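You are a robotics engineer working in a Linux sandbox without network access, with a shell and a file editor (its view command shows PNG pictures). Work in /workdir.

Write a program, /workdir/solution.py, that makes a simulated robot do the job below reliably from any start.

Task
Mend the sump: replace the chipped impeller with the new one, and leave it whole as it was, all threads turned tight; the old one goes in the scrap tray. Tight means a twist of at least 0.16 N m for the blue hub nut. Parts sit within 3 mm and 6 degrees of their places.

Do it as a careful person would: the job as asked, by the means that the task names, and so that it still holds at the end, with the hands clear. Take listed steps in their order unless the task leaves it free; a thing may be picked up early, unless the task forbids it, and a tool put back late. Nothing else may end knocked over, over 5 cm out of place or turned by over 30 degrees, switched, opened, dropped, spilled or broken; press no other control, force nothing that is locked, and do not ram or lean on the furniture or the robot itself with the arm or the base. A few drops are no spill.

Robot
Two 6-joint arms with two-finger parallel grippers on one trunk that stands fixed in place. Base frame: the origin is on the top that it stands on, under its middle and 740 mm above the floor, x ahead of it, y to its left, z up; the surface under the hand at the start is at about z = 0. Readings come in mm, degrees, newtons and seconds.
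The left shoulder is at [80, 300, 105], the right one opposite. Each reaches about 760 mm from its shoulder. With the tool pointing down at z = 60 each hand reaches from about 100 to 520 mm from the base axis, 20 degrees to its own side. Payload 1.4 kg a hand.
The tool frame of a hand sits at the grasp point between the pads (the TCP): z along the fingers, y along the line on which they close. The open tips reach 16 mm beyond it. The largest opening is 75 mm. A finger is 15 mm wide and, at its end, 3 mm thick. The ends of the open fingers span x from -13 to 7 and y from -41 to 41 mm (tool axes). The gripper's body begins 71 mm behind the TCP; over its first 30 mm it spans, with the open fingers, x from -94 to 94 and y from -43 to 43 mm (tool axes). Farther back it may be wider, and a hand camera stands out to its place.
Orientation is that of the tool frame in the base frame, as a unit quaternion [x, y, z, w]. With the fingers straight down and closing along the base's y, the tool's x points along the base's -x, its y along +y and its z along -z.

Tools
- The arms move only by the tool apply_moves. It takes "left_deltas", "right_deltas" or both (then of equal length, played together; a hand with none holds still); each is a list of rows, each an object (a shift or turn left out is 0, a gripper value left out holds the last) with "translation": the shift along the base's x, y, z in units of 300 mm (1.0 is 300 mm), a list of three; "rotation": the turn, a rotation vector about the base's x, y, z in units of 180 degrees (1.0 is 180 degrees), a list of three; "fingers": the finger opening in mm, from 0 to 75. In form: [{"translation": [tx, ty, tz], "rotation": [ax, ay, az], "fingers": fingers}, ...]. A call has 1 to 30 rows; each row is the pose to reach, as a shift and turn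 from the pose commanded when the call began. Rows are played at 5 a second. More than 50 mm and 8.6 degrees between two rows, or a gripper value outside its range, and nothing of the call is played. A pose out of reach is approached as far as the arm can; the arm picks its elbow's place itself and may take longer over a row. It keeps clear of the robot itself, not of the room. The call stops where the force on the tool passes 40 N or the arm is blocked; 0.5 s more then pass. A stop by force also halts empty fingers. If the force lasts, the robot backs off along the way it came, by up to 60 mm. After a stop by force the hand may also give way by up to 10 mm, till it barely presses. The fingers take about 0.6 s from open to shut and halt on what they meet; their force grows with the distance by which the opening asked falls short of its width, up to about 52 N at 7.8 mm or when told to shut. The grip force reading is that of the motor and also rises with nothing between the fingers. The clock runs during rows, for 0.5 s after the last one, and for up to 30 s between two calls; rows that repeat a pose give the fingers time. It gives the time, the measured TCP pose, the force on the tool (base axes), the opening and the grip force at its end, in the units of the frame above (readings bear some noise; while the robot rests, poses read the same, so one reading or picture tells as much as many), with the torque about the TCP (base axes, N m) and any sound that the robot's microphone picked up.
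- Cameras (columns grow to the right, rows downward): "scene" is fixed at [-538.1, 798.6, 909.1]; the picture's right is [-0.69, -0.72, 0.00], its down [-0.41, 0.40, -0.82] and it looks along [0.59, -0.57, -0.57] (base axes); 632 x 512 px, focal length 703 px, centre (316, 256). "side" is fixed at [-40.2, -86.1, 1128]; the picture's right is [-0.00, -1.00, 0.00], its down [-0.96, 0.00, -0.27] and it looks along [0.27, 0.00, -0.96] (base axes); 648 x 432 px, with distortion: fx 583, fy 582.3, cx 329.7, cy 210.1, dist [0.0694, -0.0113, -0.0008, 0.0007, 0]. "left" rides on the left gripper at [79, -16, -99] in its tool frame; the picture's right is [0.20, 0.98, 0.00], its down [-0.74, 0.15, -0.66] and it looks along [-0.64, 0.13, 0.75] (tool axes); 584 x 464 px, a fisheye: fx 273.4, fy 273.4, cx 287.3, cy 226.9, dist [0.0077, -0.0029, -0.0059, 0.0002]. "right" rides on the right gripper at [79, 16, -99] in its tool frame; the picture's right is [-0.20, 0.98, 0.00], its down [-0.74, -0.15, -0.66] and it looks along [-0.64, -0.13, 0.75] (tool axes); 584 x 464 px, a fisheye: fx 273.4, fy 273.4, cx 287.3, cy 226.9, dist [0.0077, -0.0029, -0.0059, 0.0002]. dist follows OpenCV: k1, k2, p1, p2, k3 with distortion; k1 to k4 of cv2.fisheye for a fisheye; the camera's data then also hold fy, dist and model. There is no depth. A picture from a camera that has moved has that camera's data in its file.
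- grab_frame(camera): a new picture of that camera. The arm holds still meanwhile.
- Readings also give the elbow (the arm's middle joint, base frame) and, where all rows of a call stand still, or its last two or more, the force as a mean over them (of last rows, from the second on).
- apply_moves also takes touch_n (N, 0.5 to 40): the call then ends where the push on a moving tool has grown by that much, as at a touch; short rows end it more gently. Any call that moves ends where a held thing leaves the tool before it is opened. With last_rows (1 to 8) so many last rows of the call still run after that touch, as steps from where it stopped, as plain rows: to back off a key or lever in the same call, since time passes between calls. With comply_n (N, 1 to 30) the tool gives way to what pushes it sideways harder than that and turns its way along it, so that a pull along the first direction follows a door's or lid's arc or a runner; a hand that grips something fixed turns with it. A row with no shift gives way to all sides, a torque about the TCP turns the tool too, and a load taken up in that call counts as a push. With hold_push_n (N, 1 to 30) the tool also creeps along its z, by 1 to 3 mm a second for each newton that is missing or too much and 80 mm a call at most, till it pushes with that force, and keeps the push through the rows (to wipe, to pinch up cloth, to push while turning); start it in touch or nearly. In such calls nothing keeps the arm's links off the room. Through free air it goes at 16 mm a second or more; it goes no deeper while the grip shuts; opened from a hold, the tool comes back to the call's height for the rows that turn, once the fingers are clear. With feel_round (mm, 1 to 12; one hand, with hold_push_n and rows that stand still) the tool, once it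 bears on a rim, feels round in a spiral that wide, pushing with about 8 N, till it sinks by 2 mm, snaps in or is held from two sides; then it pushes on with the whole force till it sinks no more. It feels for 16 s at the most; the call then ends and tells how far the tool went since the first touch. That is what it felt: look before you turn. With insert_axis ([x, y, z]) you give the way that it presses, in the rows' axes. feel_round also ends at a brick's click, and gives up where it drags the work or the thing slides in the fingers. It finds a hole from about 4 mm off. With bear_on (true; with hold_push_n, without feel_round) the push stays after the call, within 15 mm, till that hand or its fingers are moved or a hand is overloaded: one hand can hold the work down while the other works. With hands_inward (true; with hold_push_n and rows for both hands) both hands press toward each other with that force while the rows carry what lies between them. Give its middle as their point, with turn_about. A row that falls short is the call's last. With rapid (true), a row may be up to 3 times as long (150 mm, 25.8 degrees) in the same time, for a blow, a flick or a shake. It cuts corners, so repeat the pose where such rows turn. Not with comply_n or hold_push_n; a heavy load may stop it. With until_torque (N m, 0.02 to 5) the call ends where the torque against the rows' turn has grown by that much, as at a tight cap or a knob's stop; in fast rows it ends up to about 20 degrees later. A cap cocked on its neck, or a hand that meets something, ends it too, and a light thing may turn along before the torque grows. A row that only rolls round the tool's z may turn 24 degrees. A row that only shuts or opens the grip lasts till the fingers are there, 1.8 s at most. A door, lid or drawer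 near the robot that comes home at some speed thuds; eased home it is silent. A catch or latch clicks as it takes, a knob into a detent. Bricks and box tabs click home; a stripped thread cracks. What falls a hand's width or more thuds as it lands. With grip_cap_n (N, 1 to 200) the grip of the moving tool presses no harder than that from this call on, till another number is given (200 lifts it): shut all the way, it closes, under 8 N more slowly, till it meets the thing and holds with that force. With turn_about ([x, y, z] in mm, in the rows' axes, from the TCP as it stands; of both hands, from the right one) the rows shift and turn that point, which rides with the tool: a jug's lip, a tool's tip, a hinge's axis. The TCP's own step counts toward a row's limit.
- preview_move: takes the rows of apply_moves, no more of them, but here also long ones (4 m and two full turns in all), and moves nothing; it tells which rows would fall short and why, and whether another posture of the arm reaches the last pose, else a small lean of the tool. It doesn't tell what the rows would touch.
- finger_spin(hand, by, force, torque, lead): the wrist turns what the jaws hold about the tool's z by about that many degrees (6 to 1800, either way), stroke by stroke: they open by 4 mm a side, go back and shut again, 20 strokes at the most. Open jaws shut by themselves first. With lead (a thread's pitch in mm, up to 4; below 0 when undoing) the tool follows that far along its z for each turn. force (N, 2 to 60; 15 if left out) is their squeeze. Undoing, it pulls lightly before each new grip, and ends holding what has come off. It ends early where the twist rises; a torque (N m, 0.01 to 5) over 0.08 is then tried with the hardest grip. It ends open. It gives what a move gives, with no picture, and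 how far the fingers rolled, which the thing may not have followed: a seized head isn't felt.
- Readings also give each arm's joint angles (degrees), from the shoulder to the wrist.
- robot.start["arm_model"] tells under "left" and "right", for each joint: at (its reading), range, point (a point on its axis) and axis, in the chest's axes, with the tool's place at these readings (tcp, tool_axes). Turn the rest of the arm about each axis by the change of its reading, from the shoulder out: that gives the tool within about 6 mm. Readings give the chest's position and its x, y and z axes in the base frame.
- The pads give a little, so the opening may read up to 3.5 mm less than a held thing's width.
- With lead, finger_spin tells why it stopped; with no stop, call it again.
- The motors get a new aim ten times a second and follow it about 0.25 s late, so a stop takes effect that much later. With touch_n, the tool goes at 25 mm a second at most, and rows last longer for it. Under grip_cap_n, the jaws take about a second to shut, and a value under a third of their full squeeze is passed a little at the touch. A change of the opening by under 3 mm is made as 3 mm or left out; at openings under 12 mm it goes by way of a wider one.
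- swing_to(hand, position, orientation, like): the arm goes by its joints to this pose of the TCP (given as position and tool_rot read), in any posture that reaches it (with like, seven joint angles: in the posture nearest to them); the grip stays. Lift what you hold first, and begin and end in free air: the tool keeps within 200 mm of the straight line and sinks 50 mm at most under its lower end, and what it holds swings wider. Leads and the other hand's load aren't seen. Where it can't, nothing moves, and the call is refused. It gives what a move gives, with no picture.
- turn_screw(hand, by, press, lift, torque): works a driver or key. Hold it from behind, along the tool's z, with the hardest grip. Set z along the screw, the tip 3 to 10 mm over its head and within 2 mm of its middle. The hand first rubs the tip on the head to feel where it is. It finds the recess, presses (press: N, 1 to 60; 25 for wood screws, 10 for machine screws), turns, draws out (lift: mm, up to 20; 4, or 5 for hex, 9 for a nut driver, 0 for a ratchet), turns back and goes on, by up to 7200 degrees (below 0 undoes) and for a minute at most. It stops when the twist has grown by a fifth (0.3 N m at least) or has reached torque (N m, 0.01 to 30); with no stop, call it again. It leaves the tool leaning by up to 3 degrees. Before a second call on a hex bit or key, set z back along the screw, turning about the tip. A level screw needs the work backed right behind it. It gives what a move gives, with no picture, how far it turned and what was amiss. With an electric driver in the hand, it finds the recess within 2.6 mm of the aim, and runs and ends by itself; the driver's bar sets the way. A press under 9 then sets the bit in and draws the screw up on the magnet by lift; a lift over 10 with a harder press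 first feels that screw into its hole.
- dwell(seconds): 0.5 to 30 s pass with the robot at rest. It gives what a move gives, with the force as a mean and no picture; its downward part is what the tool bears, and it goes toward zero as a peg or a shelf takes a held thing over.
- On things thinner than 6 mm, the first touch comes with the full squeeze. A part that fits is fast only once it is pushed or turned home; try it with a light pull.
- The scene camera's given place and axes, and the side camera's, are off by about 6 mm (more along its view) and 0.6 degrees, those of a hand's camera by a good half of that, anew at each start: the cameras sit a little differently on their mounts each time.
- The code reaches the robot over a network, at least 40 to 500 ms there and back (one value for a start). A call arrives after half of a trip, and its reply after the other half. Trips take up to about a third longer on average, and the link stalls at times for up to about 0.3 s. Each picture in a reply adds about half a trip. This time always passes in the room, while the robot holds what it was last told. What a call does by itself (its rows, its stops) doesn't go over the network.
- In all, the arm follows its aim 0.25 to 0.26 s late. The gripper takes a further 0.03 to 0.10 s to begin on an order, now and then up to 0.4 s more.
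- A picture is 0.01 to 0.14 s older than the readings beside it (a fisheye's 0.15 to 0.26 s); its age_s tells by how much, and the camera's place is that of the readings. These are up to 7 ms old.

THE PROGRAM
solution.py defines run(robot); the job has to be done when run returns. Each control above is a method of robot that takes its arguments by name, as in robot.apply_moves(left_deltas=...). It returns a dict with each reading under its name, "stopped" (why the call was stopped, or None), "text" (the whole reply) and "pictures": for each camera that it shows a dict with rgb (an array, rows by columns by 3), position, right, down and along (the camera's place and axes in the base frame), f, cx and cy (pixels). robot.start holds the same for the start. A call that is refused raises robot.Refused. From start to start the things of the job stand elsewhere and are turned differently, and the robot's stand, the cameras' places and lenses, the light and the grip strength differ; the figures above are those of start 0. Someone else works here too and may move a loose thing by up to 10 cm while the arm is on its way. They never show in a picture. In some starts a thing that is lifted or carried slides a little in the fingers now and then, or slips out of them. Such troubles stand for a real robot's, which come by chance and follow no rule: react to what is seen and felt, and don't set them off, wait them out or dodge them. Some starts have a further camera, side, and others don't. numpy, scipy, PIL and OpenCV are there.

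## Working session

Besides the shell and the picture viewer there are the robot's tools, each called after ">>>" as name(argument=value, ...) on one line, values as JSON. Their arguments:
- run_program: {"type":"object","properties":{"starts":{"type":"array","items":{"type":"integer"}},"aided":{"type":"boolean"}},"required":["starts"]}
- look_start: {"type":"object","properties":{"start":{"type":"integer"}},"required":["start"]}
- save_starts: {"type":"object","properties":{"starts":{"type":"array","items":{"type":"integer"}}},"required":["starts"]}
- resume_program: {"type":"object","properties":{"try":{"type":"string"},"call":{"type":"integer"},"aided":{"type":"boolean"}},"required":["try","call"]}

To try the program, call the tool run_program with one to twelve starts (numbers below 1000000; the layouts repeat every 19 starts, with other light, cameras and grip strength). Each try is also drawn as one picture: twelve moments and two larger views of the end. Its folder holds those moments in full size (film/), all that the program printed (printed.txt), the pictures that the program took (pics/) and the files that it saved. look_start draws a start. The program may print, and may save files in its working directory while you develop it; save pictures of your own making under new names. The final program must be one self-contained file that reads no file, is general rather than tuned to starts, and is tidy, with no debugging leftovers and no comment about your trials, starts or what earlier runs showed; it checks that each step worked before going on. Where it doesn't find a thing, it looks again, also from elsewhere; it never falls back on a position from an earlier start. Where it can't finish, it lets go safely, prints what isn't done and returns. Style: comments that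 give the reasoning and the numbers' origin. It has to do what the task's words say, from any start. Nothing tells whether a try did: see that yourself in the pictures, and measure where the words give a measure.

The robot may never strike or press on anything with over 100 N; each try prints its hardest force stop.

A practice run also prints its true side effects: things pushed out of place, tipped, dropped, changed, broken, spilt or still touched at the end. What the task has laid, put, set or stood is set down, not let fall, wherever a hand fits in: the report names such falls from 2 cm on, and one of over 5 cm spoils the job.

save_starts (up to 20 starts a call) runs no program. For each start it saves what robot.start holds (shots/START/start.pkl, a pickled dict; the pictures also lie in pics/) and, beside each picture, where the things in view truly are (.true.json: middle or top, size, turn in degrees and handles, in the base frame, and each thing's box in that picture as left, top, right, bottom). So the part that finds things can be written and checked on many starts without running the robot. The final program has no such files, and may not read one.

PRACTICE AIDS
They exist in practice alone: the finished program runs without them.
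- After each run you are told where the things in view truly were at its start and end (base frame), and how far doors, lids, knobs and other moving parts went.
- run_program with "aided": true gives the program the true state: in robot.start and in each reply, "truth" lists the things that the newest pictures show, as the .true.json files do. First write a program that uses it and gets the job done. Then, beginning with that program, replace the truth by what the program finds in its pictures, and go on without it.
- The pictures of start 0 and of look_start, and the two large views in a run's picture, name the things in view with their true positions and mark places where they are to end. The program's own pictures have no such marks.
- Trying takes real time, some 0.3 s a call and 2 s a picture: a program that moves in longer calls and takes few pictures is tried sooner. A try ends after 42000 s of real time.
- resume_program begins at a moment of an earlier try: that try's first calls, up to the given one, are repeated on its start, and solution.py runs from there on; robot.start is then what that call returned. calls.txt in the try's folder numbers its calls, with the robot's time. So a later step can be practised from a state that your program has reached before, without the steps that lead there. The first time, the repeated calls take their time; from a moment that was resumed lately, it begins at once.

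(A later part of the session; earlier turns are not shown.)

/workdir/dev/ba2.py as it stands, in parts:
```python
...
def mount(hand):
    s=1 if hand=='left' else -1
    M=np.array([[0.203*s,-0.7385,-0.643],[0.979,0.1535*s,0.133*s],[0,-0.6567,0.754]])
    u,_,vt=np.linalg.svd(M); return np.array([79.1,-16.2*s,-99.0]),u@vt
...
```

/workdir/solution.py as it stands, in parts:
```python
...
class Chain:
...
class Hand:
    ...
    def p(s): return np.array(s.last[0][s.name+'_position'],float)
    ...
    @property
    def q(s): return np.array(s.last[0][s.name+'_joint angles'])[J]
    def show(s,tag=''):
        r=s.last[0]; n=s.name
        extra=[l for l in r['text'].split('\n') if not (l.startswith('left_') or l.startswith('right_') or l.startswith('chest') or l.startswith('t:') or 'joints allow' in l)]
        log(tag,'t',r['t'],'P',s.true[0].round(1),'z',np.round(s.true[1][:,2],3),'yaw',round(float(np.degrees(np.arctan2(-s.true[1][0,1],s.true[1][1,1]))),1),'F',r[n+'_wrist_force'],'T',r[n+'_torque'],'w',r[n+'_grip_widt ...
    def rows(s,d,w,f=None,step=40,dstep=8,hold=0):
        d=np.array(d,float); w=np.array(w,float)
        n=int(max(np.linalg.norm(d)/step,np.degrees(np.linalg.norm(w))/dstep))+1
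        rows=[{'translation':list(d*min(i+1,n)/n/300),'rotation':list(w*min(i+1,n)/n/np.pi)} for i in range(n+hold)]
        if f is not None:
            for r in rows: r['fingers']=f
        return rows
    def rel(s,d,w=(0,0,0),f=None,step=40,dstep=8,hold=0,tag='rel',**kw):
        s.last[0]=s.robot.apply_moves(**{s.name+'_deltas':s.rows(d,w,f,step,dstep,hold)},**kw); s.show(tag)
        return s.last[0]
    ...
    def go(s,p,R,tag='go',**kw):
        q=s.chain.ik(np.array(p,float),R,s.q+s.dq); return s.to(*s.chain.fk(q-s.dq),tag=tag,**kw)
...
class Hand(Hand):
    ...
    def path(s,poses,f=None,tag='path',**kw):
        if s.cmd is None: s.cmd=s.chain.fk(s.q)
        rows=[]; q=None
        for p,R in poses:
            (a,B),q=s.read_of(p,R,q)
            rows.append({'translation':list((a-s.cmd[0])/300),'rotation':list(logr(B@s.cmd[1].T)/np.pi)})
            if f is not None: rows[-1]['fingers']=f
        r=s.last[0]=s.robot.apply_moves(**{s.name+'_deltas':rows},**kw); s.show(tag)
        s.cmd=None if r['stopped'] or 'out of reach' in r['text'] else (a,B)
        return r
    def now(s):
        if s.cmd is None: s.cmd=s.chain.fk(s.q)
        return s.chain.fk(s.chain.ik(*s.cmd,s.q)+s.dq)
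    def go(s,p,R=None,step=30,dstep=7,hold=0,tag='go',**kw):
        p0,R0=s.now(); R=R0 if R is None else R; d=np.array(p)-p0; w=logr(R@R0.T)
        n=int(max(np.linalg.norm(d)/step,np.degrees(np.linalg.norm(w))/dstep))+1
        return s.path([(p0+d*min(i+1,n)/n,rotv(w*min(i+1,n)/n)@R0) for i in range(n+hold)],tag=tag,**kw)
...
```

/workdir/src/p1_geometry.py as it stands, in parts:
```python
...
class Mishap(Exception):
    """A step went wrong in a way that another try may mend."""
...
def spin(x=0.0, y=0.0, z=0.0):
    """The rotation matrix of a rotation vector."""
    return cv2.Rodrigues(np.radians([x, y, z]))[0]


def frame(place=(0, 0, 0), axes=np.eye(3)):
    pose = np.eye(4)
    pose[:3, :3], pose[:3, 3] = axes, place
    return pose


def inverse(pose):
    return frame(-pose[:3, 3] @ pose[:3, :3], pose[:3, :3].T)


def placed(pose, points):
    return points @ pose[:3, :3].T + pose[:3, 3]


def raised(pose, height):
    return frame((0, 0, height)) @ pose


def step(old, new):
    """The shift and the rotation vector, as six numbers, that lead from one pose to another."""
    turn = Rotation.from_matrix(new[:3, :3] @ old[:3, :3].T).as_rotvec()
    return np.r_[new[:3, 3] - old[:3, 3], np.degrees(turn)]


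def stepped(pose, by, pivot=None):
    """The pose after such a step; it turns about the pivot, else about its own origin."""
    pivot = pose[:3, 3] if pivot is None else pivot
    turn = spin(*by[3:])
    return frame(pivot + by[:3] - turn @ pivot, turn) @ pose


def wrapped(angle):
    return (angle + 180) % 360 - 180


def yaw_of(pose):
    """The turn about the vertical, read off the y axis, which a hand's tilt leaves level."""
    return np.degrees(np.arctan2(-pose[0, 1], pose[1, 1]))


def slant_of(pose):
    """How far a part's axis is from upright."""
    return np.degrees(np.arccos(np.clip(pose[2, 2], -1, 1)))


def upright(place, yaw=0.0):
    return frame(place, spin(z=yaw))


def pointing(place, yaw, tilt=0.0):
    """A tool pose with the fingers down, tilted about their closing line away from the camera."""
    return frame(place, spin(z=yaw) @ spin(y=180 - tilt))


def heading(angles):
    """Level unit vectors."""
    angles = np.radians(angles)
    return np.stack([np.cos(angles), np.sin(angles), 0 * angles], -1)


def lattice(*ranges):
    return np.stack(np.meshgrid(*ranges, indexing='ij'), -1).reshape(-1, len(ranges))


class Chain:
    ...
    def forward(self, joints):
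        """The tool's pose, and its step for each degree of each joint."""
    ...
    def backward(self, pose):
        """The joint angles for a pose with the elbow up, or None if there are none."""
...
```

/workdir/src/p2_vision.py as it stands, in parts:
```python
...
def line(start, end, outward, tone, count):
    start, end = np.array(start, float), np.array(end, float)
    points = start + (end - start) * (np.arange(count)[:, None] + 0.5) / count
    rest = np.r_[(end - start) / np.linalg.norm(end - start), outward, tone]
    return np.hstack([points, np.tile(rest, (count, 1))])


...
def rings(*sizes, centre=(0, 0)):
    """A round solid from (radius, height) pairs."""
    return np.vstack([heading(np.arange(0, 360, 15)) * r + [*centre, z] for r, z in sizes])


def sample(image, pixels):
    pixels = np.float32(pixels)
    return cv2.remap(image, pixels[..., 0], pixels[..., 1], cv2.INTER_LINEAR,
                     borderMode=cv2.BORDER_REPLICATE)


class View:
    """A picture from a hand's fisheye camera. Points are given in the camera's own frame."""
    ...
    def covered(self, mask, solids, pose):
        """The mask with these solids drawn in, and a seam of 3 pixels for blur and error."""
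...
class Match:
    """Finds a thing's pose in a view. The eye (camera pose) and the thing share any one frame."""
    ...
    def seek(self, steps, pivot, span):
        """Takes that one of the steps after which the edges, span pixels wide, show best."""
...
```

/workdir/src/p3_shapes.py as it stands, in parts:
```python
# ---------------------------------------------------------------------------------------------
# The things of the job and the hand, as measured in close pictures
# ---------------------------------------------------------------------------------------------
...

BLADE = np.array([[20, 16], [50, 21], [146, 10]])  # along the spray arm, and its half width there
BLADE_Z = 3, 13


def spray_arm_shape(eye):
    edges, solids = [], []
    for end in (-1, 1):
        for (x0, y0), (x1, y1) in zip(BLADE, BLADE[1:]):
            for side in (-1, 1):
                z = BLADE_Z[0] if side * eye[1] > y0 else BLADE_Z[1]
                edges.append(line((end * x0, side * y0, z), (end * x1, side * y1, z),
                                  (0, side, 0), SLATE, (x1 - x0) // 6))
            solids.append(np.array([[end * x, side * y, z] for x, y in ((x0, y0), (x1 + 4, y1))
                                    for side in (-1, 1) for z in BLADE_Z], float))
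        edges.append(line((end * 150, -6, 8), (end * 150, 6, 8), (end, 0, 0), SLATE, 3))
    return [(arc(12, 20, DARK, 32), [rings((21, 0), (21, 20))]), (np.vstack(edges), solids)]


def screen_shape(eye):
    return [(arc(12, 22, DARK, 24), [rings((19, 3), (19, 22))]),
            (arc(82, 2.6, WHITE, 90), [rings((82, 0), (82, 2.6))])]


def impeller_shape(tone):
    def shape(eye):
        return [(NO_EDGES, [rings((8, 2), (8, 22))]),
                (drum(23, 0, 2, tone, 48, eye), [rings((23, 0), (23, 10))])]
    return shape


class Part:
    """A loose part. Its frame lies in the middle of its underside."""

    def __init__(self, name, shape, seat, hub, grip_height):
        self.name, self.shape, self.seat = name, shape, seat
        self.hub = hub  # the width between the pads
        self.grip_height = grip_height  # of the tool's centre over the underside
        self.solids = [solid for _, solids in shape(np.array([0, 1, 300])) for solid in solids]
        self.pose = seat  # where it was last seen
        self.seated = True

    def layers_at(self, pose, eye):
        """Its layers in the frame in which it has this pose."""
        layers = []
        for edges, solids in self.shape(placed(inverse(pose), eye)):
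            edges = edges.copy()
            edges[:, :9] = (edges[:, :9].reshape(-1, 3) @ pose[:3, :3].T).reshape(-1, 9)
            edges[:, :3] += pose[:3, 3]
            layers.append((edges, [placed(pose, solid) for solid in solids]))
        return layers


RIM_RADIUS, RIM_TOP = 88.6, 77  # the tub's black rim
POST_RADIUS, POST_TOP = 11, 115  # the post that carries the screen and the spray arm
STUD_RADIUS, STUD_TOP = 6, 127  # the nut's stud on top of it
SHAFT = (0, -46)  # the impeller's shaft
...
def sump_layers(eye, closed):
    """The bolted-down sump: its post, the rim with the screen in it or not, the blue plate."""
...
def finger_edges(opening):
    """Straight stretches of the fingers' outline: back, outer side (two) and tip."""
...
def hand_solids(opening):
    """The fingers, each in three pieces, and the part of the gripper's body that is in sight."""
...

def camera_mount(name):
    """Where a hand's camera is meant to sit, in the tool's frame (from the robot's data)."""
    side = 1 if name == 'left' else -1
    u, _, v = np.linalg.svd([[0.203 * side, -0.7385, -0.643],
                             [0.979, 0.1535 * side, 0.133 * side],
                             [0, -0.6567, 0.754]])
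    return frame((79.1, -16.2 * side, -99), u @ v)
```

View /tmp/m.png

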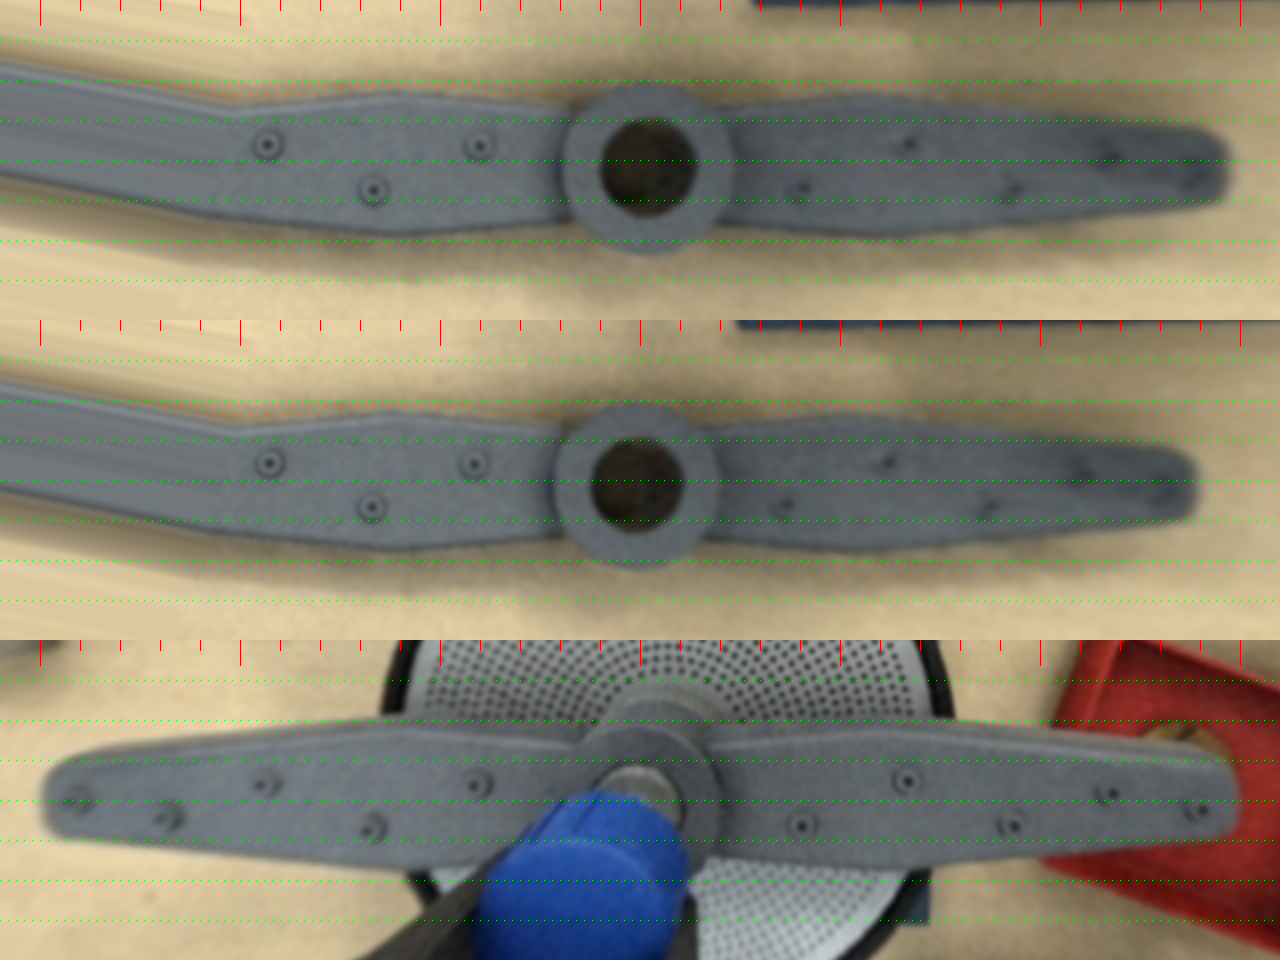

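```bash
cd /workdir/src; python3 - <<'EOF'
s=open('p3_shapes.py').read()
s=s.replace("""BLADE = np.array([[20, 16], [50, 21], [146, 10]])  # along the spray arm, and its half width there
BLADE_Z = 3, 13
""","""BLADE = [(22, 14), (60, 17.7), (142, 9.5)]  # along the spray arm, and its half width there
BLADE_Z = 3, 13
""")
s=s.replace("arc(12, 20, DARK, 32)","arc(11.7, 20, DARK, 32)").replace("arc(12, 22, DARK, 24)","arc(11.7, 22, DARK, 24)")
a=s.index("class Part:"); b=s.index("    def layers_at")
s=s[:a]+'''class Part:
    """A loose part. Its frame lies in the middle of its underside."""

    def __init__(self, name, shape, colour, seat, hub, grip_height, radius, half_length=0):
        self.name, self.shape, self.colour, self.seat = name, shape, colour, seat
        self.hub = hub  # its width between the pads
        self.grip_height = grip_height  # of the tool's centre over its underside
        self.radius, self.half_length = radius, half_length  # its footprint, a capsule along x
        self.solids = [solid for _, solids in shape(np.array([0, 1, 300])) for solid in solids]
        self.spine = lattice(np.linspace(-half_length, half_length, 1 + half_length // 6), [0], [0])
        rim = rings((radius, 0), (radius * 2 / 3, 0), (radius / 3, 0))
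        self.underside = np.vstack([point + rim[::6 if half_length else 1] for point in self.spine])
        self.pose = seat  # where it was last seen
        self.state = 'seated'  # or 'held', 'loose'

    def distance(self, points, pose):
        """How far points are from its footprint when it has this pose."""
        local = placed(inverse(pose), points)
        beyond = np.maximum(np.abs(local[..., 0]) - self.half_length, 0)
        return np.hypot(beyond, local[..., 1]) - self.radius

'''+s[b:]
s=s.replace('''def camera_mount(name):''','''def hand_points(opening):
    """Points all over the fingers, the face of the gripper's body and the camera."""
    share = np.linspace(0, 1, 5)[:, None, None]
    fingers = [(share * piece[:4] + (1 - share) * piece[4:]).reshape(-1, 3)
               for piece in hand_solids(opening)[:-1]]
    middles = [(points + np.roll(points, 1, 0)) / 2 for points in fingers]
    return np.vstack(fingers + middles + [lattice(np.linspace(-94, 100, 12), [-43, 0, 43], [-71])])


def camera_mount(name):''')
open('p3_shapes.py','w').write(s)
EOF
cat > p4_bench.py <<'EOF'
# ---------------------------------------------------------------------------------------------
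# The bench: where things are, and where there is room
# ---------------------------------------------------------------------------------------------

CELL = 3
MAP_X, MAP_Y = np.arange(-420, 421, CELL), np.arange(-480, 481, CELL)
MAP = lattice(MAP_X, MAP_Y, [0.0]).reshape(len(MAP_X), len(MAP_Y), 3)
CLUTTER_TOP = 45  # the other jobs' things that lie about are lower than this


def cells(points):
    """The map's rows and columns under these points."""
    return tuple(np.clip(np.int32(np.round((points[..., k] - axis[0]) / CELL)), 0, len(axis) - 1)
                 for k, axis in enumerate((MAP_X, MAP_Y)))


class Ground:
    """A view spread out on the map at some height, with its colours sorted.

    The cameras' colour casts differ, so all is judged against the wood of the table.
    """

    def __init__(self, view, height):
        points = MAP + (0, 0, height)
        pixels = view.pixels(placed(inverse(view.eye), points))
        rays = view.eye[:3, 3] - points
        steep = rays[..., 2] > 0.4 * np.linalg.norm(rays, axis=-1)
        self.seen = steep & (sample(view.mask, pixels) == 0)
        self.rgb = sample(view.image, pixels) + 4

    def having(self, colour, wood):
        red, green, blue = np.moveaxis(np.log(self.rgb / wood), -1, 0)
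        warmth, tint, light = red - blue, green - (red + blue) / 2, (red + green + blue) / 3
        # Against wood, grey has a warmth near -0.5, the nut's blue -2 and brown +0.7.
        grey = (warmth < -0.22) & (warmth > -1.1) & (np.abs(tint) < 0.15)
        return self.seen & {
            'wood': (np.abs(warmth) < 0.22) & (np.abs(tint) < 0.1) & (light > -0.8),
            'white': grey & (light > -0.55),
            'slate': grey & (light < -0.45),
            'blue': (warmth < -1.3) & (blue > -0.5),
            'brown': (warmth > 0.35) & (tint > -0.2),
            'red': (warmth > 0.3) & (tint < -0.35)}[colour]


def spot_in(views, thing, height=0, near=None, within=1e3):
    """The pose in which a thing's footprint, bordered by other colours, shows best; or None."""
    best, found = 0.55, None
    span = np.arange(-1, 1.001, CELL / (thing.half_length + thing.radius + 24))
    patch = lattice(span, span, [0]).reshape(len(span), len(span), 3) / (span[1] - span[0]) * CELL
    allowed = True if near is None else np.linalg.norm((MAP - near)[..., :2], axis=-1) < within
    for view in views:
        ground = Ground(view, height + 8)
        layers = np.float32([ground.having(thing.colour, view.wood), ground.seen])
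        for yaw in range(0, 180, 5) if thing.half_length else [0]:
            distance = thing.distance(patch, upright((0, 0, 0), yaw))
            (inside, inside_seen), (border, border_seen) = (
                [cv2.filter2D(layer, -1, np.float32(zone / zone.sum()), borderType=0)
                 for layer in layers] for zone in (distance < -2, (distance > 6) & (distance < 20)))
            # What is out of sight counts half against the thing.
            merit = inside + 0.5 * (1 - inside_seen) - border / (border_seen + 0.01)
            merit *= allowed & (inside_seen > 0.6) & (border_seen > 0.4)
            if merit.max() > best:
                # The best cells form a plateau; its middle is the place.
                peak = MAP.reshape(-1, 3)[merit.argmax()]
                top = (merit > merit.max() - 0.03) & (np.linalg.norm(MAP - peak, axis=-1) < 25)
                best, found = merit.max(), upright(MAP[top].mean(0) + (0, 0, height), yaw)
    return found


class Bench:
    """The robot's newest readings, and all that is known of the things before it."""

    def __init__(self, robot):
        self.robot, self.reply = robot, robot.start
        # At these grip heights the fingertips, 14.5 mm further down, stay 4 mm or more over
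        # the table, the screen's disc, the spray arm under the nut and an impeller's vanes.
        self.nut = Part('hub nut', nut_shape, 'blue', upright((0, 0, 115)), 33, 21, 17)
        self.arm = Part('spray arm', spray_arm_shape, 'slate', upright((0, 0, 94), -90),
                        41.3, 20, 18, half_length=132)
        self.screen = Part('filter screen', screen_shape, 'white', upright((0, 0, 72)), 37, 23, 82)
        self.old = Part('chipped impeller', impeller_shape(BROWN), 'brown', upright((*SHAFT, 47)),
                        14.8, 26, 23)
        self.new = Part('new impeller', impeller_shape(WHITE), 'white', self.old.seat, 14.8, 26, 23)
        self.tray = Part('scrap tray', lambda eye: [], 'red', None, 0, 0, 50, half_length=10)
        self.new.pose, self.new.state, self.tray.state = None, 'loose', 'loose'
        self.stack = [self.nut, self.arm, self.screen]
        self.parts = self.stack + [self.old, self.new, self.tray]
        self.columns = []  # the robot's mast and the arms' feet, as (place, radius)
        self.clutter = np.full(MAP.shape[:2], 1e3)  # the distance to anything but bare table
        self.far_edge = np.full(len(MAP_Y), 1e3)

    def call(self, control, **arguments):
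        self.reply = getattr(self.robot, control)(**arguments)
        return self.reply

    def heard(self, sound):
        return any(row.startswith('heard') and sound in row
                   for row in self.reply['text'].splitlines())

    def shape(self, eye):
        """The sump as it stands now. Parts that have play only hide things."""
        layers = [(NO_EDGES, solids) for part in self.stack[:2] if part.state == 'seated'
                  for _, solids in part.layers_at(part.pose, eye)]
        return layers + sump_layers(eye, closed=self.screen.state == 'seated')

    def chart(self, views):
        """Maps the bare table: whatever looked like wood from somewhere."""
        bare = np.any([Ground(view, 0).having('wood', view.wood) for view in views], 0)
        bare = cv2.medianBlur(np.uint8(bare), 3) > 0
        # Behind the last bare cell of each row stands the leaflet or the wall.
        self.far_edge = np.maximum((bare * MAP[..., 0]).max(0), 110)
        # The sump and the job's own parts are reckoned with by their shapes instead.
        bare |= np.abs(MAP).max(-1) < 112
        for part in self.parts:
            if part.state == 'loose' and part.pose is not None and part is not self.tray:
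                bare |= part.distance(MAP, part.pose) < 15
        self.clutter = CELL * cv2.distanceTransform(np.uint8(bare), cv2.DIST_L2, 5)

    def room(self, points, without=()):
        """How far each point is from the things on the bench (but for the table itself)."""
        x, y, z = np.moveaxis(points, -1, 0)
        out = np.hypot(x, y)
        rows, columns = cells(points)
        # Each thing is given by the distance from its footprint and by its height.
        things = [(self.clutter[rows, columns], CLUTTER_TOP),
                  (np.maximum(np.abs(x), np.abs(y)) - 100, 7),  # the plate with its bolts
                  (out - RIM_RADIUS, 46), (np.abs(out - 85) - 4, RIM_TOP),  # the tub
                  (np.hypot(x, y + SHAFT[1]) - 21, 68),  # the debris cup
                  (out - POST_RADIUS, POST_TOP), (out - STUD_RADIUS, STUD_TOP)]
        things += [(part.distance(points, part.pose), part.pose[2, 3] + 22) for part in self.parts
                   if part.state != 'held' and part.pose is not None and part not in without]
        # The leaflet leans back by 20 degrees.
        leaflet = (self.far_edge[columns] - x) * 0.94 + z * 0.34
        return np.min([np.maximum(aside, z - top) for aside, top in things] + [leaflet], 0)

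    def robot_room(self, points):
        """How far points are from the robot's columns. It keeps only its own hands off them."""
        return np.min([np.linalg.norm(points[..., :2] - place[:2], axis=-1) - radius
                       for place, radius in self.columns] + [points[..., 0] * 0 + 1e3], 0)


EOF
cat > p5_hand.py <<'EOF'
# ---------------------------------------------------------------------------------------------
# A hand: its calibration and its moves
# ---------------------------------------------------------------------------------------------

GRIP = 45  # firm enough that a part does not pivot between the pads when it meets the post
JOINT_STIFFNESS = np.radians([80, 80, 80, 10, 10, 10])  # N m for each degree


class Hand:
    def __init__(self, bench, name):
        self.bench, self.name = bench, name
        self.side = 1 if name == 'left' else -1
        self.chain = Chain(bench.robot.start, name)
        self.offsets = np.zeros(6)  # the true joint angles less the readings
        self.origin = np.array([280.0, 0, 0])  # the sump in the base frame: ahead, till it is seen
        self.sightings = []
        self.aim = self.joints  # the joint angles last commanded
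        self.lag = np.zeros(6)  # by how much the soft joints trail the command in free air
        self.held, self.in_hand = None, None  # a part, and its pose in the tool's frame
        self.wood = None
        self.mount = camera_mount(name)
        self.find_mount(View(bench.robot.start['pictures'][name]))

    # Readings

    def reading(self, key):
        return np.array(self.bench.reply[f'{self.name}_{key}'], float)

    @property
    def joints(self):
        return self.reading('joint angles')[Chain.MOVING]

    @property
    def opening(self):
        return float(self.reading('grip_width'))

    @property
    def pose(self):
        return frame(-self.origin) @ self.chain.forward(self.joints + self.offsets)[0]

    @property
    def foot(self):
        return self.chain.points[0] * (1, 1, 0) - self.origin

    def polar(self, place):
        """The bearing and the distance of a place from the arm's foot."""
        x, y = (place - self.foot)[:2]
        return np.degrees(np.arctan2(y, x)), np.hypot(x, y)

    # Seeing

    def find_mount(self, view):
        """The camera sits some millimetres off its place; the fingers in its picture tell how."""
        edges, eye = finger_edges(self.opening), self.mount[:3, 3]
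        match = Match(view, self.mount, lambda _: [(edges, [])], np.eye(4), view.blind)
        match.seek(lattice(*[np.arange(-8, 8.1)] * 3), eye, 2.5)
        if match.fit([3, 3, 3, 0.25, 0.25, 0.25], eye, (4, 3, 2, 2)).share > 0.6:
            self.mount = inverse(match.pose) @ self.mount

    def look(self):
        """Takes a picture, and from it the pose of the held part and the hand's own."""
        self.bench.call('dwell', seconds=0.5)  # a picture is up to a quarter of a second old
        view = View(self.bench.robot.grab_frame(camera=self.name)['pictures'][self.name])
        view.mask = view.covered(view.blind, hand_solids(self.opening), inverse(self.mount))
        if self.held:
            self.see_held(view)
            view.mask = view.covered(view.mask, self.held.solids,
                                     inverse(self.mount) @ self.in_hand)
        view.sighted = self.see_sump(view)
        view.eye, view.wood = self.pose @ self.mount, self.wood
        return view

    def see_held(self, view):
        """The pads centre a part and square it; it may still sit or slide anywhere along them."""
        part = self.held
        if abs(self.opening - part.hub) > 0.3 * part.hub:
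            self.lose()
        match = Match(view, self.mount, part.shape, self.in_hand, view.mask)
        pads = np.array([0, 0, 9.0])
        match.seek(lattice(np.arange(-9, 9.1), [0], np.arange(-6, 9.1)), pads, 2.5)
        if part.radius + part.half_length > 50:  # only a wide part shows its slant
            match.seek(lattice([-1, 0, 1], [0], [-1, 0, 1], [0], np.arange(-12, 12.1), [0]), pads, 2.5)
            spread = [3, 0.7, 3, 1.5, 3, 3 if part.half_length else 0.01]
        else:
            spread = [3, 0.5, 3, 0.3, 0.7, 0.01]
        view.held_seen = match.fit(spread, pads).share > 0.45
        if view.held_seen:
            self.in_hand = match.pose

    def see_sump(self, view):
        self.calibrate()
        tool = self.pose
        match = Match(view, tool @ self.mount, self.bench.shape, np.eye(4), view.mask)
        if len(self.sightings) < 3:
            # Uncalibrated, the hand may be 6 degrees off, and the sump's place is open at first.
            rim = np.array([0, 0, RIM_TOP])
            for reach, pace in ([] if self.sightings else [(204, 6)]) + [(45, 3), (12, 2)]:
                ways = np.arange(-reach, reach + 1, pace)
                match.seek(lattice(ways, ways, [-10, 0, 10] if pace < 6 else [0]), rim, 1 + pace / 2)
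                if pace < 6:
                    match.seek(lattice([0], [0], [0], *[np.arange(-6, 6.1, 1.5)] * 3),
                               placed(match.pose, rim), 3)
            match.fit([15] * 3 + [3] * 3, tool[:3, 3], (10, 7, 5, 3, 2, 2))
        else:
            match.fit([3] * 3 + [0.5] * 3, tool[:3, 3], (7, 5, 3, 2, 2))
        if match.share < 0.55 or match.count < (25 if len(self.sightings) >= 3 else 80):
            return False
        doubt = np.linalg.inv(match.weight + np.diag([1e-3] * 3 + [1e-2] * 3))
        self.sightings.append((self.joints, inverse(match.pose) @ tool, doubt))
        self.calibrate()
        return True

    def calibrate(self):
        """Fits the joints' offsets and the sump's place to the sightings.

        Fixed offsets leave errors that grow with the change of posture, so a sighting counts
        for less the more its posture differs from the present one.
        """
        prior = np.diag(1 / np.square([1.5] * 6 + [300, 300, 3]))
        for _ in range(4 if self.sightings else 0):
            normal, pull = prior.copy(), -prior @ np.r_[self.offsets, 0, 0, self.origin[2]]
            for joints, seen, doubt in self.sightings:
                pose, slope = self.chain.forward(joints + self.offsets)
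                error = step(frame(-self.origin) @ pose, seen)
                slope = np.hstack([slope, -np.eye(6, 3)])
                apart = np.linalg.norm((joints - self.joints) * [1, 1, 1, 1, 1, 0.5])
                noise = np.repeat([0.15 + 0.03 * apart, 0.04 + 0.005 * apart], 3)
                weight = np.linalg.inv(doubt + np.diag(noise ** 2))
                normal += slope.T @ weight @ slope
                pull += slope.T @ weight @ error
            change = np.linalg.solve(normal, pull)
            self.offsets, self.origin = self.offsets + change[:6], self.origin + change[6:]

    # Reach

    def joints_for(self, pose, margin=3):
        """The readings at which the hand has a pose; None if a joint would be near its end."""
        joints = self.chain.backward(frame(self.origin) @ pose)
        if joints is None:
            return None
        joints = joints - self.offsets
        low, high = self.chain.limits.T
        return joints if np.all((joints > low + margin) & (joints < high - margin)) else None

    def leaning(self, pose):
        """The pose, leaning outward as little as it must: the wrist cannot point down up high."""
        across = heading(self.polar(pose[:3, 3])[0] - 90)
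        for lean in range(0, 40, 2):
            leaned = stepped(pose, np.r_[0, 0, 0, across * lean])
            if self.joints_for(leaned, 2) is not None:
                return leaned
        return None

    def allows(self, poses):
        """Whether the robot finds these poses in turn clear of its own body."""
        rows = self.rows([self.joints_for(pose, 0) + self.lag for pose in poses])
        reply = self.bench.robot.preview_move(**{f'{self.name}_deltas': rows})
        return 'fall short' not in reply['text']

    # Moving

    def rows(self, aims):
        start = self.chain.forward(self.aim)[0]
        steps = [step(start, self.chain.forward(aim)[0]) for aim in aims]
        return [{'translation': list(by[:3] / 300), 'rotation': list(by[3:] / 180)} for by in steps]

    def play(self, aims, pace=35, fingers=None, **options):
        """Commands the joints through these angles, by at most pace mm and 7.5 degrees a row."""
        fine = [self.aim]
        for aim in aims:
            by = step(*(self.chain.forward(joints)[0] for joints in (fine[-1], aim)))
            count = 1 + int(max(np.linalg.norm(by[:3]) / pace, np.linalg.norm(by[3:]) / 7.5))
            fine += list(np.linspace(fine[-1], aim, count + 1)[1:])
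        for first in range(1, len(fine), 30):
            chunk = fine[first:first + 30]
            rows = self.rows(chunk)
            if fingers is not None:
                rows = [dict(row, fingers=fingers) for row in rows]
            reply = self.bench.call('apply_moves', **{f'{self.name}_deltas': rows}, **options)
            self.aim = chunk[-1]
            if reply['stopped'] or 'out of reach' in reply['text']:
                self.aim = self.joints
                if 'left the tool' in (reply['stopped'] or ''):
                    self.lose()
                if 'until_torque' in options and 'torque' in (reply['stopped'] or ''):
                    return False
                raise Mishap(f'the {self.name} hand was stopped')
        return True

    def follow(self, poses, **options):
        aims = [None if pose is None else self.joints_for(pose, 0.5) for pose in poses]
        if any(aim is None for aim in aims):
            raise Mishap(f'a place is beyond the {self.name} hand')
        low, high = self.chain.limits.T
        return self.play([np.clip(aim + self.lag, low + 0.3, high - 0.3) for aim in aims], **options)

    def note_lag(self):
        self.lag += 0.6 * (self.aim - self.joints - self.lag)

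    def slide(self, goal, pace=15, **options):
        """Moves in a straight line."""
        start = self.pose
        by = step(start, goal)
        shares = np.linspace(0, 1, 2 + int(np.linalg.norm(by[:3]) / pace))[1:]
        self.follow([self.leaning(stepped(start, by * share)) for share in shares], **options)

    def settle(self, goal, tolerance):
        """Nudges the hand in free air till it is level with the goal within the tolerance."""
        wanted = self.joints_for(self.leaning(goal), 0)
        goal = self.leaning(goal)
        for _ in range(8):
            error = step(self.pose, goal)
            if np.hypot(*error[:2]) < tolerance and abs(error[2]) < 1.5:
                break
            self.play([self.aim + 0.7 * (wanted - self.joints)])
        self.lag = self.aim - self.joints

    def route(self, start, goal, part=None, in_hand=None):
        """Poses that lead round the arm's foot from start to goal, over whatever is in the way."""
        (bearing, out), (end_bearing, end_out) = self.polar(start[:3, 3]), self.polar(goal[:3, 3])
        swing = end_bearing - bearing
        roll, end_roll = wrapped(yaw_of(start) - bearing), wrapped(yaw_of(goal) - end_bearing)
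        turn = swing + end_roll - roll
        # What is left of the turn is the change of tilt, taken in the tool's own axes.
        tilting = Rotation.from_matrix((spin(z=turn) @ start[:3, :3]).T @ goal[:3, :3]).as_rotvec()
        length = np.hypot(np.radians(swing) * max(out, end_out), end_out - out)
        points = hand_points(self.opening)
        carried = placed(in_hand, part.underside) if part else points[:1]
        points = np.vstack([points, carried])

        def at(share, height):
            place = self.foot + heading(bearing + swing * share) * (out + (end_out - out) * share)
            axes = spin(z=turn * share) @ start[:3, :3] @ spin(*np.degrees(tilting) * share)
            return self.leaning(frame((*place[:2], height), axes))

        def clear(pose):
            where = placed(pose, points)
            return where[:, 2].min() > CLUTTER_TOP and self.bench.room(where, [part]).min() > 8

        shares = np.linspace(0, 1, 2 + int(max(length / 22, abs(turn) / 7)))
        heights = []
        for share in shares:
            height = start[2, 3] + (goal[2, 3] - start[2, 3]) * share
            while (pose := at(share, height)) is not None and not clear(pose):
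                height += 6
            if pose is None or part and self.bench.robot_room(placed(pose, carried)).min() < 5:
                return None
            heights.append(height)
        # The arm cuts corners, so it climbs two steps early and sinks two steps late.
        return [at(share, max(heights[max(k - 2, 0):k + 3])) for k, share in enumerate(shares)]

    def travel(self, goal, fingers=None):
        poses = self.route(self.pose, goal, self.held, self.in_hand)
        if poses is None:
            raise Mishap(f'the {self.name} hand finds no clear way')
        self.follow(poses + [self.leaning(goal)], fingers=fingers)
        self.note_lag()

    def press(self, start, force):
        """Pushes up or down on what is held fast, from the command start at which it rested.

        The joints are springs. Each is wound up by its share of the force, so that the wrist
        puts no bending on the part, as a command that is merely shifted would.
        """
        lever = np.degrees(self.chain.forward(self.joints)[1][2]) / 1000
        low, high = self.chain.limits.T
        self.play([np.clip(start + force * lever / JOINT_STIFFNESS, low + 0.3, high - 0.3)], pace=6)

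    def relax(self):
        """Takes the command back to where the hand is, so that it stays put when it lets go."""
        self.play([self.joints + self.lag])

    # Gripping

    def set_fingers(self, opening, force=GRIP):
        self.play([self.aim] * 2, fingers=opening, grip_cap_n=force)

    def take(self, part):
        in_hand = inverse(self.pose) @ part.pose
        self.set_fingers(0)
        if abs(self.opening - part.hub) > 2.5:
            self.set_fingers(part.hub + 16)
            raise Mishap(f'the fingers missed the {part.name}')
        in_hand[1, 3] -= placed(in_hand, np.array([0, 0, part.grip_height - 9]))[1]
        self.held, self.in_hand, part.state = part, in_hand, 'held'

    def let_go(self, state, gap=14):
        part, self.held = self.held, None
        part.pose, part.state = self.pose @ self.in_hand, state
        self.set_fingers(part.hub + gap)

    def lose(self):
        part, self.held = self.held, None
        if part:
            part.pose, part.state = self.pose @ self.in_hand, 'lost'
            raise Mishap(f'the {part.name} slipped out of the {self.name} hand')

    def carrying(self, pose):
        """The tool's pose at which the held part has this pose."""
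        return pose @ inverse(self.in_hand)

    @property
    def held_pose(self):
        return self.pose @ self.in_hand


EOF
cat > p6_job.py <<'EOF'
class Job:
    def __init__(self, robot):
        self.bench = Bench(robot)
        self.hands = [Hand(self.bench, name) for name in ('left', 'right')]

    def post(self, hand, bearing, out, roll=0):
        """A pose high over the bench; angles are counted toward the robot's middle."""
        bearing, roll = -hand.side * bearing, -hand.side * roll
        return pointing(hand.foot + heading(bearing) * out + (0, 0, 185), bearing + roll)

    def survey(self, hand):
        views = []
        for bearing, out, roll in (10, 260, 25), (50, 250, 0), (85, 190, -35), (30, 180, -40):
            hand.travel(self.post(hand, bearing, out, roll))
            views.append(hand.look())
        hand.travel(self.post(hand, -15, 220))
        views.append(hand.look())
        return views


def run(robot):
    job = Job(robot)
    for hand in job.hands:
        hand.slide(raised(hand.pose, 60))
    for hand in job.hands:
        job.survey(hand)
EOF
cat > dev.py <<'EOF'


# ---- development hooks (not part of the final program) ----
import pickle, time, traceback
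np.set_printoptions(suppress=True, linewidth=250, precision=2)
_log = open('log.txt', 'w', buffering=1)
def log(*a): print(*a, file=_log)
_moves = []
_call = Bench.call
def _logged_call(self, control, **kw):
    r = _call(self, control, **kw); self.ncall = getattr(self, 'ncall', 0) + 1
    extra = [l for l in r['text'].split('\n') if not (l.startswith(('left_', 'right_', 'chest', 't:')) or 'joints allow' in l)]
    if extra: log('   !!', r['t'], extra)
    return r
Bench.call = _logged_call
_play = Hand.play
def _logged_play(self, aims, *a, **kw):
    q0, a0 = self.joints, self.aim
    try: return _play(self, aims, *a, **kw)
    finally:
        import sys
        f = sys._getframe(1); names = []
        while f and len(names) < 3:
            if not f.f_code.co_name.startswith(('_', '<', 'follow')): names.append(f.f_code.co_name)
            f = f.f_back
        T = self.pose; r = self.bench.reply
        hp = (T @ self.in_hand) if self.held else None
        tr = [(t['centre'], t['yaw'], t['tilt']) for t in r.get('truth') or [] if self.held and 'centre' in t and t['name'].endswith(self.held.name)]
        log(f"{r['t']:.0f}", self.name[0], '<'.join(names), T[:3, 3].round(1), f'yaw {yaw_of(T):.0f} tilt {180-slant_of(T):.1f}', 'F', self.reading('wrist_force'), 'T', self.reading('torque'), 'w', self.opening,
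            '' if hp is None else f'part {hp[:3,3].round(1)} sl {slant_of(hp):.1f}', *tr)
        _moves.append(dict(hand=self.name, t=r['t'], by=names, q0=q0, a0=a0, aims=np.array(aims), aim=self.aim, q=self.joints, F=self.reading('wrist_force'), T=self.reading('torque'), p=self.reading('position'), held=self.held and self.held.name, stopped=r['stopped']))
Hand.play = _logged_play
_fit = Match.fit
_fits = []
def _logged_fit(self, *a, **kw):
    p0 = self.pose; _fit(self, *a, **kw)
    _fits.append(f'{getattr(self.shape, "__name__", "?")}:{self.share:.2f}/{self.count} d{step(p0, self.pose).round(1)}'); return self
Match.fit = _logged_fit
_vinit = View.__init__
def _v(self, pic): _vinit(self, pic); self.pic = pic
View.__init__ = _v
_look = Hand.look; _n = [0]
def _logged_look(self):
    _n[0] += 1; before = dict(offsets=self.offsets.copy(), origin=self.origin.copy(), in_hand=self.in_hand, n=len(self.sightings))
    if _fits: log('     fits', *_fits); _fits.clear()
    v = _look(self)
    pic = dict(v.pic); pic['rgb'] = cv2.imencode('.png', np.asarray(pic['rgb']))[1]
    pickle.dump(dict(pic=pic, hand=self.name, q=self.joints, w=self.opening, mount=self.mount, eye=v.eye, before=before, offsets=self.offsets, origin=self.origin, sighted=v.sighted,
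                     sighting=self.sightings[-1] if v.sighted else None, held=self.held and self.held.name, in_hand=self.in_hand, wood=self.wood, truth=self.bench.reply.get('truth'),
                     parts={p.name: (p.state, p.pose) for p in self.bench.parts}), open(f'look_{_n[0]:03d}.pkl', 'wb'))
    log(f'  LOOK {_n[0]}', self.name[0], v.sighted, *_fits, 'S', self.origin.round(1), '' if not self.held else f'inhand {self.in_hand[:3,3].round(1)}'); _fits.clear()
    return v
Hand.look = _logged_look
_run = run
def run(robot):
    t0 = time.time()
    try: _run(robot)
    except Exception: log(traceback.format_exc()); print(traceback.format_exc()[-600:])
    pickle.dump((_moves, {k: robot.start[k] for k in ('arm_model', 'chest position', 'chest axes') if k in robot.start}), open('moves.pkl', 'wb'))
    log('real', time.time() - t0, 'cpu', time.process_time())
EOF
cat > mk.sh <<'EOF'
#!/bin/bash
cd /workdir/src; cat p[0-9]*.py "$@" > /workdir/solution.py; python3 -m py_compile /workdir/solution.py
EOF
chmod +x mk.sh; ./mk.sh dev.py; python3 --version; df -h /workdir | tail -1
```

```text
Python 3.13.15
/dev/vda        252G  1.8G   80G   3% /
```

>>> run_program(starts=[4,13], aided=true)

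```text
start 4: the program ran to its end; ended at 54 s after 32 calls; force stops 0; side effects: none; picture: runs/022_start4/film.png
truly, at the start (base frame, mm): new impeller middle [109.0, -22.0, 11.0], turned -22.0 degrees; filter screen middle [333.0, -90.0, 83.0], turned -90.0 degrees; spare spray arm middle [333.0, -90.0, 104.0], turned -90.0 degrees; blue hub nut middle [333.0, -90.0, 125.0], turned -90.0 degrees; scrap tray top [331.0, -361.0, 4.0], turned 59.0 degrees; white key cap middle [398.0, 300.0, 14.0], turned -95.0 degrees; purple key cap middle [398.0, 360.0, 14.0], turned -85.0 degrees; scrap tray middle [331.0, -361.0, 13.0], turned -121.0 degrees; panel fascia middle [283.0, 325.0, 21.0], turned -92.0 degrees; thumb nut middle [468.0, 390.0, 8.0], turned -90.0 degrees; red key cap middle [398.0, 420.0, 14.0], turned -100.0 degrees; sump leaflet middle [569.0, -304.0, 133.0], turned -83.0 degrees; thumb nut middle [468.0, 460.0, 8.0], turned -90.0 degrees; green key cap middle [398.0, 480.0, 14.0], turned -80.0 degrees; panel leaflet middle [622.0, 650.0, 133.0], turned -90.0 degrees
truly, at the end (base frame, mm): new impeller middle [109.0, -22.0, 11.0], turned -22.0 degrees; filter screen middle [333.0, -90.0, 83.0], turned -90.0 degrees; spare spray arm middle [333.0, -90.0, 104.0], turned -90.0 degrees; blue hub nut middle [333.0, -90.0, 125.0], turned -90.0 degrees; scrap tray top [331.0, -361.0, 4.0], turned 59.0 degrees; panel fascia middle [283.0, 325.0, 21.0], turned -92.0 degrees; scrap tray middle [331.0, -361.0, 13.0], turned -121.0 degrees; purple key cap middle [398.0, 360.0, 14.0], turned -85.0 degrees; white key cap middle [398.0, 300.0, 14.0], turned -95.0 degrees; red key cap middle [398.0, 420.0, 14.0], turned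 -100.0 degrees; green key cap middle [398.0, 480.0, 14.0], turned -80.0 degrees; thumb nut middle [468.0, 390.0, 8.0], turned -90.0 degrees; thumb nut middle [468.0, 460.0, 8.0], turned -90.0 degrees; sump leaflet middle [569.0, -304.0, 133.0], turned -83.0 degrees; grey bonnet middle [223.0, -750.0, 30.0], turned -90.0 degrees

start 13: the program ran to its end; ended at 44 s after 32 calls; force stops 0; side effects: none; picture: runs/022_start13/film.png
truly, at the start (base frame, mm): new impeller middle [21.0, 173.0, 11.0], turned 14.0 degrees; filter screen middle [333.0, 110.0, 83.0], turned -90.0 degrees; spare spray arm middle [333.0, 110.0, 104.0], turned -90.0 degrees; blue hub nut middle [333.0, 110.0, 125.0], turned -90.0 degrees; scrap tray top [360.0, -156.0, 4.0], turned 61.0 degrees; scrap tray middle [360.0, -156.0, 13.0], turned -119.0 degrees; sump leaflet middle [563.0, -146.0, 133.0], turned -94.0 degrees; white key cap middle [398.0, 500.0, 14.0], turned -95.0 degrees; panel fascia middle [283.0, 525.0, 21.0], turned -92.0 degrees; purple key cap middle [398.0, 560.0, 14.0], turned -85.0 degrees; thumb nut middle [468.0, 590.0, 8.0], turned -90.0 degrees; grey bonnet middle [223.0, -550.0, 30.0], turned -90.0 degrees; red key cap middle [398.0, 620.0, 14.0], turned -100.0 degrees; thumb nut middle [468.0, 660.0, 8.0], turned -90.0 degrees; steel plunger middle [133.0, -568.0, 25.0], turned -90.0 degrees; grey bonnet middle [223.0, -635.0, 30.0], turned -90.0 degrees
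truly, at the end (base frame, mm): new impeller middle [21.0, 173.0, 11.0], turned 14.0 degrees; filter screen middle [333.0, 110.0, 83.0], turned -90.0 degrees; spare spray arm middle [333.0, 110.0, 104.0], turned -90.0 degrees; blue hub nut middle [333.0, 110.0, 125.0], turned -90.0 degrees; scrap tray top [360.0, -156.0, 4.0], turned 61.0 degrees; panel fascia middle [283.0, 525.0, 21.0], turned -92.0 degrees; grey bonnet middle [223.0, -550.0, 30.0], turned -90.0 degrees; white key cap middle [398.0, 500.0, 14.0], turned -95.0 degrees; scrap tray middle [360.0, -156.0, 13.0], turned -119.0 degrees; steel plunger middle [133.0, -568.0, 25.0], turned -90.0 degrees; plunger block middle [133.0, -590.0, 8.0], turned -90.0 degrees; grey bonnet middle [223.0, -635.0, 30.0], turned -90.0 degrees; steel plunger middle [133.0, -612.0, 25.0], turned -90.0 degrees; red diaphragm middle [53.0, -560.0, 8.0], turned -90.0 degrees; red key cap middle [398.0, 620.0, 14.0], turned -100.0 degrees; thumb nut middle [468.0, 590.0, 8.0], turned -90.0 degrees
```

```bash
cd /workdir; for d in $(ls -dt runs/* | head -2); do echo $d; cut -c1-200 $d/log.txt; done
```

```text
runs/022_start4
2 l slide<run<run [117.3 296.4 174.4] yaw -0 tilt 6.6 F [ 5.2 -0.5  1.9] T [-0.08  0.01 -0.05] w 75.0 
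4 r slide<run<run [ 116.4 -295.6  178.8] yaw 0 tilt 7.8 F [ 4.9 -0.3  1.7] T [-0.06  0.04  0.  ] w 75.0 
6 l travel<survey<run [ 38.1 255.5 184.8] yaw -34 tilt 4.1 F [1.4 0.4 1.2] T [-0.03  0.03  0.02] w 75.0 
     fits <lambda>:0.97/62 d[ 0.6 -0.3 -0.2  0.2  0.3  0.3] <lambda>:0.98/63 d[-0.3  0.1 -0.3  0.3  0.1  0.1]
  LOOK 1 l True shape:0.88/182 d[-0.2 -3.1 -1.   0.   0.8 -1.1] S [332.4 -89.   -0.7] 
12 l travel<survey<run [-110.9  199.1  186.9] yaw -51 tilt 4.3 F [ 0.  -0.1  0.1] T [-0.05 -0.04 -0.06] w 75.0 
  LOOK 2 l True shape:0.89/113 d[ 3.  -0.4 -3.7  2.1  0.3 -0. ] S [330.3 -94.4   0.3] 
16 l travel<survey<run [-252.   204.7  183.8] yaw -50 tilt 5.7 F [ 1.4 -1.1  1.9] T [ 0.03 -0.01 -0.04] w 75.0 
  LOOK 3 l True shape:0.79/112 d[-2.8 -4.2 -0.1 -1.8  1.2 -2.1] S [ 331.1 -100.    -2.2] 
22 l travel<survey<run [-114.7  309.3  187.2] yaw 10 tilt 4.3 F [-0.5 -0.2 -0.1] T [ 0.01 -0.03  0.05] w 75.0 
  LOOK 4 l True shape:0.84/116 d[ 1.   2.5  0.4 -0.   0.6  0.2] S [331.3 -94.4  -0.2] 
27 l travel<survey<run [-62.4 449.3 185.3] yaw 15 tilt 3.9 F [-4.3 -2.  -4. ] T [-0.04 -0.03  0.05] w 75.0 
  LOOK 5 l False shape:0.00/0 d[0. 0. 0. 0. 0. 0.] S [332.4 -94.5  -0.8] 
31 r travel<survey<run [  37.  -255.7  184.5] yaw 34 tilt 3.9 F [2.  0.7 1.6] T [ 0.02  0.   -0.07] w 75.0 
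  LOOK 6 r True shape:0.89/165 d[-0.1 -1.2  1.  -1.6 -0.  -0.8] S [330.9 -93.1  -0.6] 
36 r travel<survey<run [-110.4  -14.4  185.1] yaw 50 tilt 4.2 F [1.6 1.1 1.6] T [0.03 0.03 0.05] w 75.0 
  LOOK 7 r True shape:0.96/178 d[-2.5 -0.8  2.6  0.8  1.   1.2] S [327.1 -89.6  -0.4] 
42 r travel<survey<run [-248.8  -20.6  185.7] yaw 50 tilt 3.8 F [1.  1.1 1.3] T [-0.01 -0.05  0.04] w 75.0 
  LOOK 8 r True shape:0.89/148 d[-1.1 -1.   1.1  0.6  1.3  0.1] S [326.4 -88.4  -0.8] 
47 r travel<survey<run [-111.3 -121.4  186.3] yaw -10 tilt 3.9 F [-1.   0.5 -0.2] T [ 0.01 -0.04  0.03] w 75.0 
  LOOK 9 r True shape:0.90/159 d[ 0.3 -1.4 -0.7 -0.   0.2 -0.3] S [326.7 -90.4  -0.3] 
52 r travel<survey<run [ -56.6 -263.5  184.7] yaw -15 tilt 4.1 F [-1.2  0.4 -1.8] T [0.01 0.   0.04] w 75.0 
  LOOK 10 r True shape:0.85/82 d[-1.  -2.4 -4.8 -0.5  0.4 -0.1] S [325.8 -90.   -0.4] 
real 44.79509973526001 cpu 3.00626322
runs/022_start13
2 l slide<run<run [114.9 296.5 175. ] yaw -0 tilt 6.1 F [ 5.3 -0.3  1.5] T [ 0.05  0.04 -0.03] w 74.9 
4 r slide<run<run [ 115.8 -296.3  179.1] yaw 0 tilt 7.8 F [ 2.5 -0.5  0. ] T [0.   0.01 0.06] w 74.9 
6 l travel<survey<run [ 37.4 254.  184. ] yaw -35 tilt 4.0 F [ 2.2 -0.4  2.3] T [0.02 0.03 0.02] w 74.9 
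     fits <lambda>:1.00/64 d[ 1.   0.9  0.2 -0.1  0.1  0.4] <lambda>:0.95/61 d[ 0.9  0.5 -1.4  0.  -0.3 -0.2]
  LOOK 1 l True shape:0.92/188 d[-2.4  3.6  3.6  2.   1.  -0.1] S [339.9  96.8   1.5] 
10 l travel<survey<run [-120.2   13.4  185.5] yaw -50 tilt 6.2 F [ 1.1 -0.4  1. ] T [-0.02  0.04 -0.03] w 74.9 
  LOOK 2 l True shape:0.98/189 d[-1.4  1.2  1.7  0.9  1.2  0. ] S [344.2 110.5   0.7] 
14 l travel<survey<run [-266.9   -0.1  183.7] yaw -51 tilt 7.9 F [ 0.2 -1.6  1.3] T [ 0.   -0.01 -0.01] w 74.9 
  LOOK 3 l True shape:0.87/114 d[-1.7 -0.6  0.4 -0.2  1.4 -1.4] S [343.5 110.    0.5] 
18 l travel<survey<run [-126.2  100.2  184.3] yaw 9 tilt 9.8 F [ 1.5 -2.7  3.6] T [0.03 0.08 0.06] w 74.9 
  LOOK 4 l True shape:0.93/168 d[ 1.6  1.3 -1.  -0.1  0.   0.3] S [344.7 111.5   0.9] 
22 l travel<survey<run [-73.5 241.5 184.5] yaw 15 tilt 6.3 F [-2.5 -1.6 -1.3] T [ 0.01 -0.01  0.02] w 74.9 
  LOOK 5 l True shape:0.85/98 d[ 0.8  2.2 -2.   0.4  0.3  0.3] S [343.9 110.9   1.1] 
26 r travel<survey<run [  37.9 -254.8  186.1] yaw 35 tilt 4.3 F [2.1 0.1 1.3] T [-0.01 -0.01 -0.07] w 74.9 
  LOOK 6 r True shape:0.87/174 d[ -2.1 -11.    3.9  -3.4   0.4  -0.6] S [343.2 110.3   1.4] 
30 r travel<survey<run [-123.4 -220.3  182.3] yaw 50 tilt 6.1 F [ 0.5 -0.7  0.1] T [0.   0.03 0.08] w 74.9 
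  LOOK 7 r True shape:0.84/101 d[-4.7 -0.4  4.4  1.   0.4 -0.1] S [343.3 107.3   1.3] 
34 r travel<survey<run [-264.5 -218.2  184.2] yaw 50 tilt 7.9 F [-0.7  1.5 -0.4] T [ 0.04 -0.04 -0.03] w 74.9 
  LOOK 8 r True shape:0.80/116 d[ 1.   5.2 -2.3  1.3  1.1  2.1] S [346.6 113.   -1.6] 
39 r travel<survey<run [-129.2 -320.7  187.6] yaw -10 tilt 8.3 F [0.1 0.7 1.3] T [-0.01 -0.06 -0.06] w 74.9 
  LOOK 9 r True shape:0.82/118 d[ 1.3 -2.7  1.  -0.2  0.4 -0.3] S [345.6 107.2   0.7] 
43 r travel<survey<run [ -76.7 -460.6  182.3] yaw -15 tilt 7.2 F [-1.3  1.6 -1.7] T [ 0.04 -0.03 -0.01] w 74.9 
  LOOK 10 r False shape:0.00/0 d[0. 0. 0. 0. 0. 0.] S [346.2 108.2   0.4] 
real 39.30953812599182 cpu 3.068854173
```

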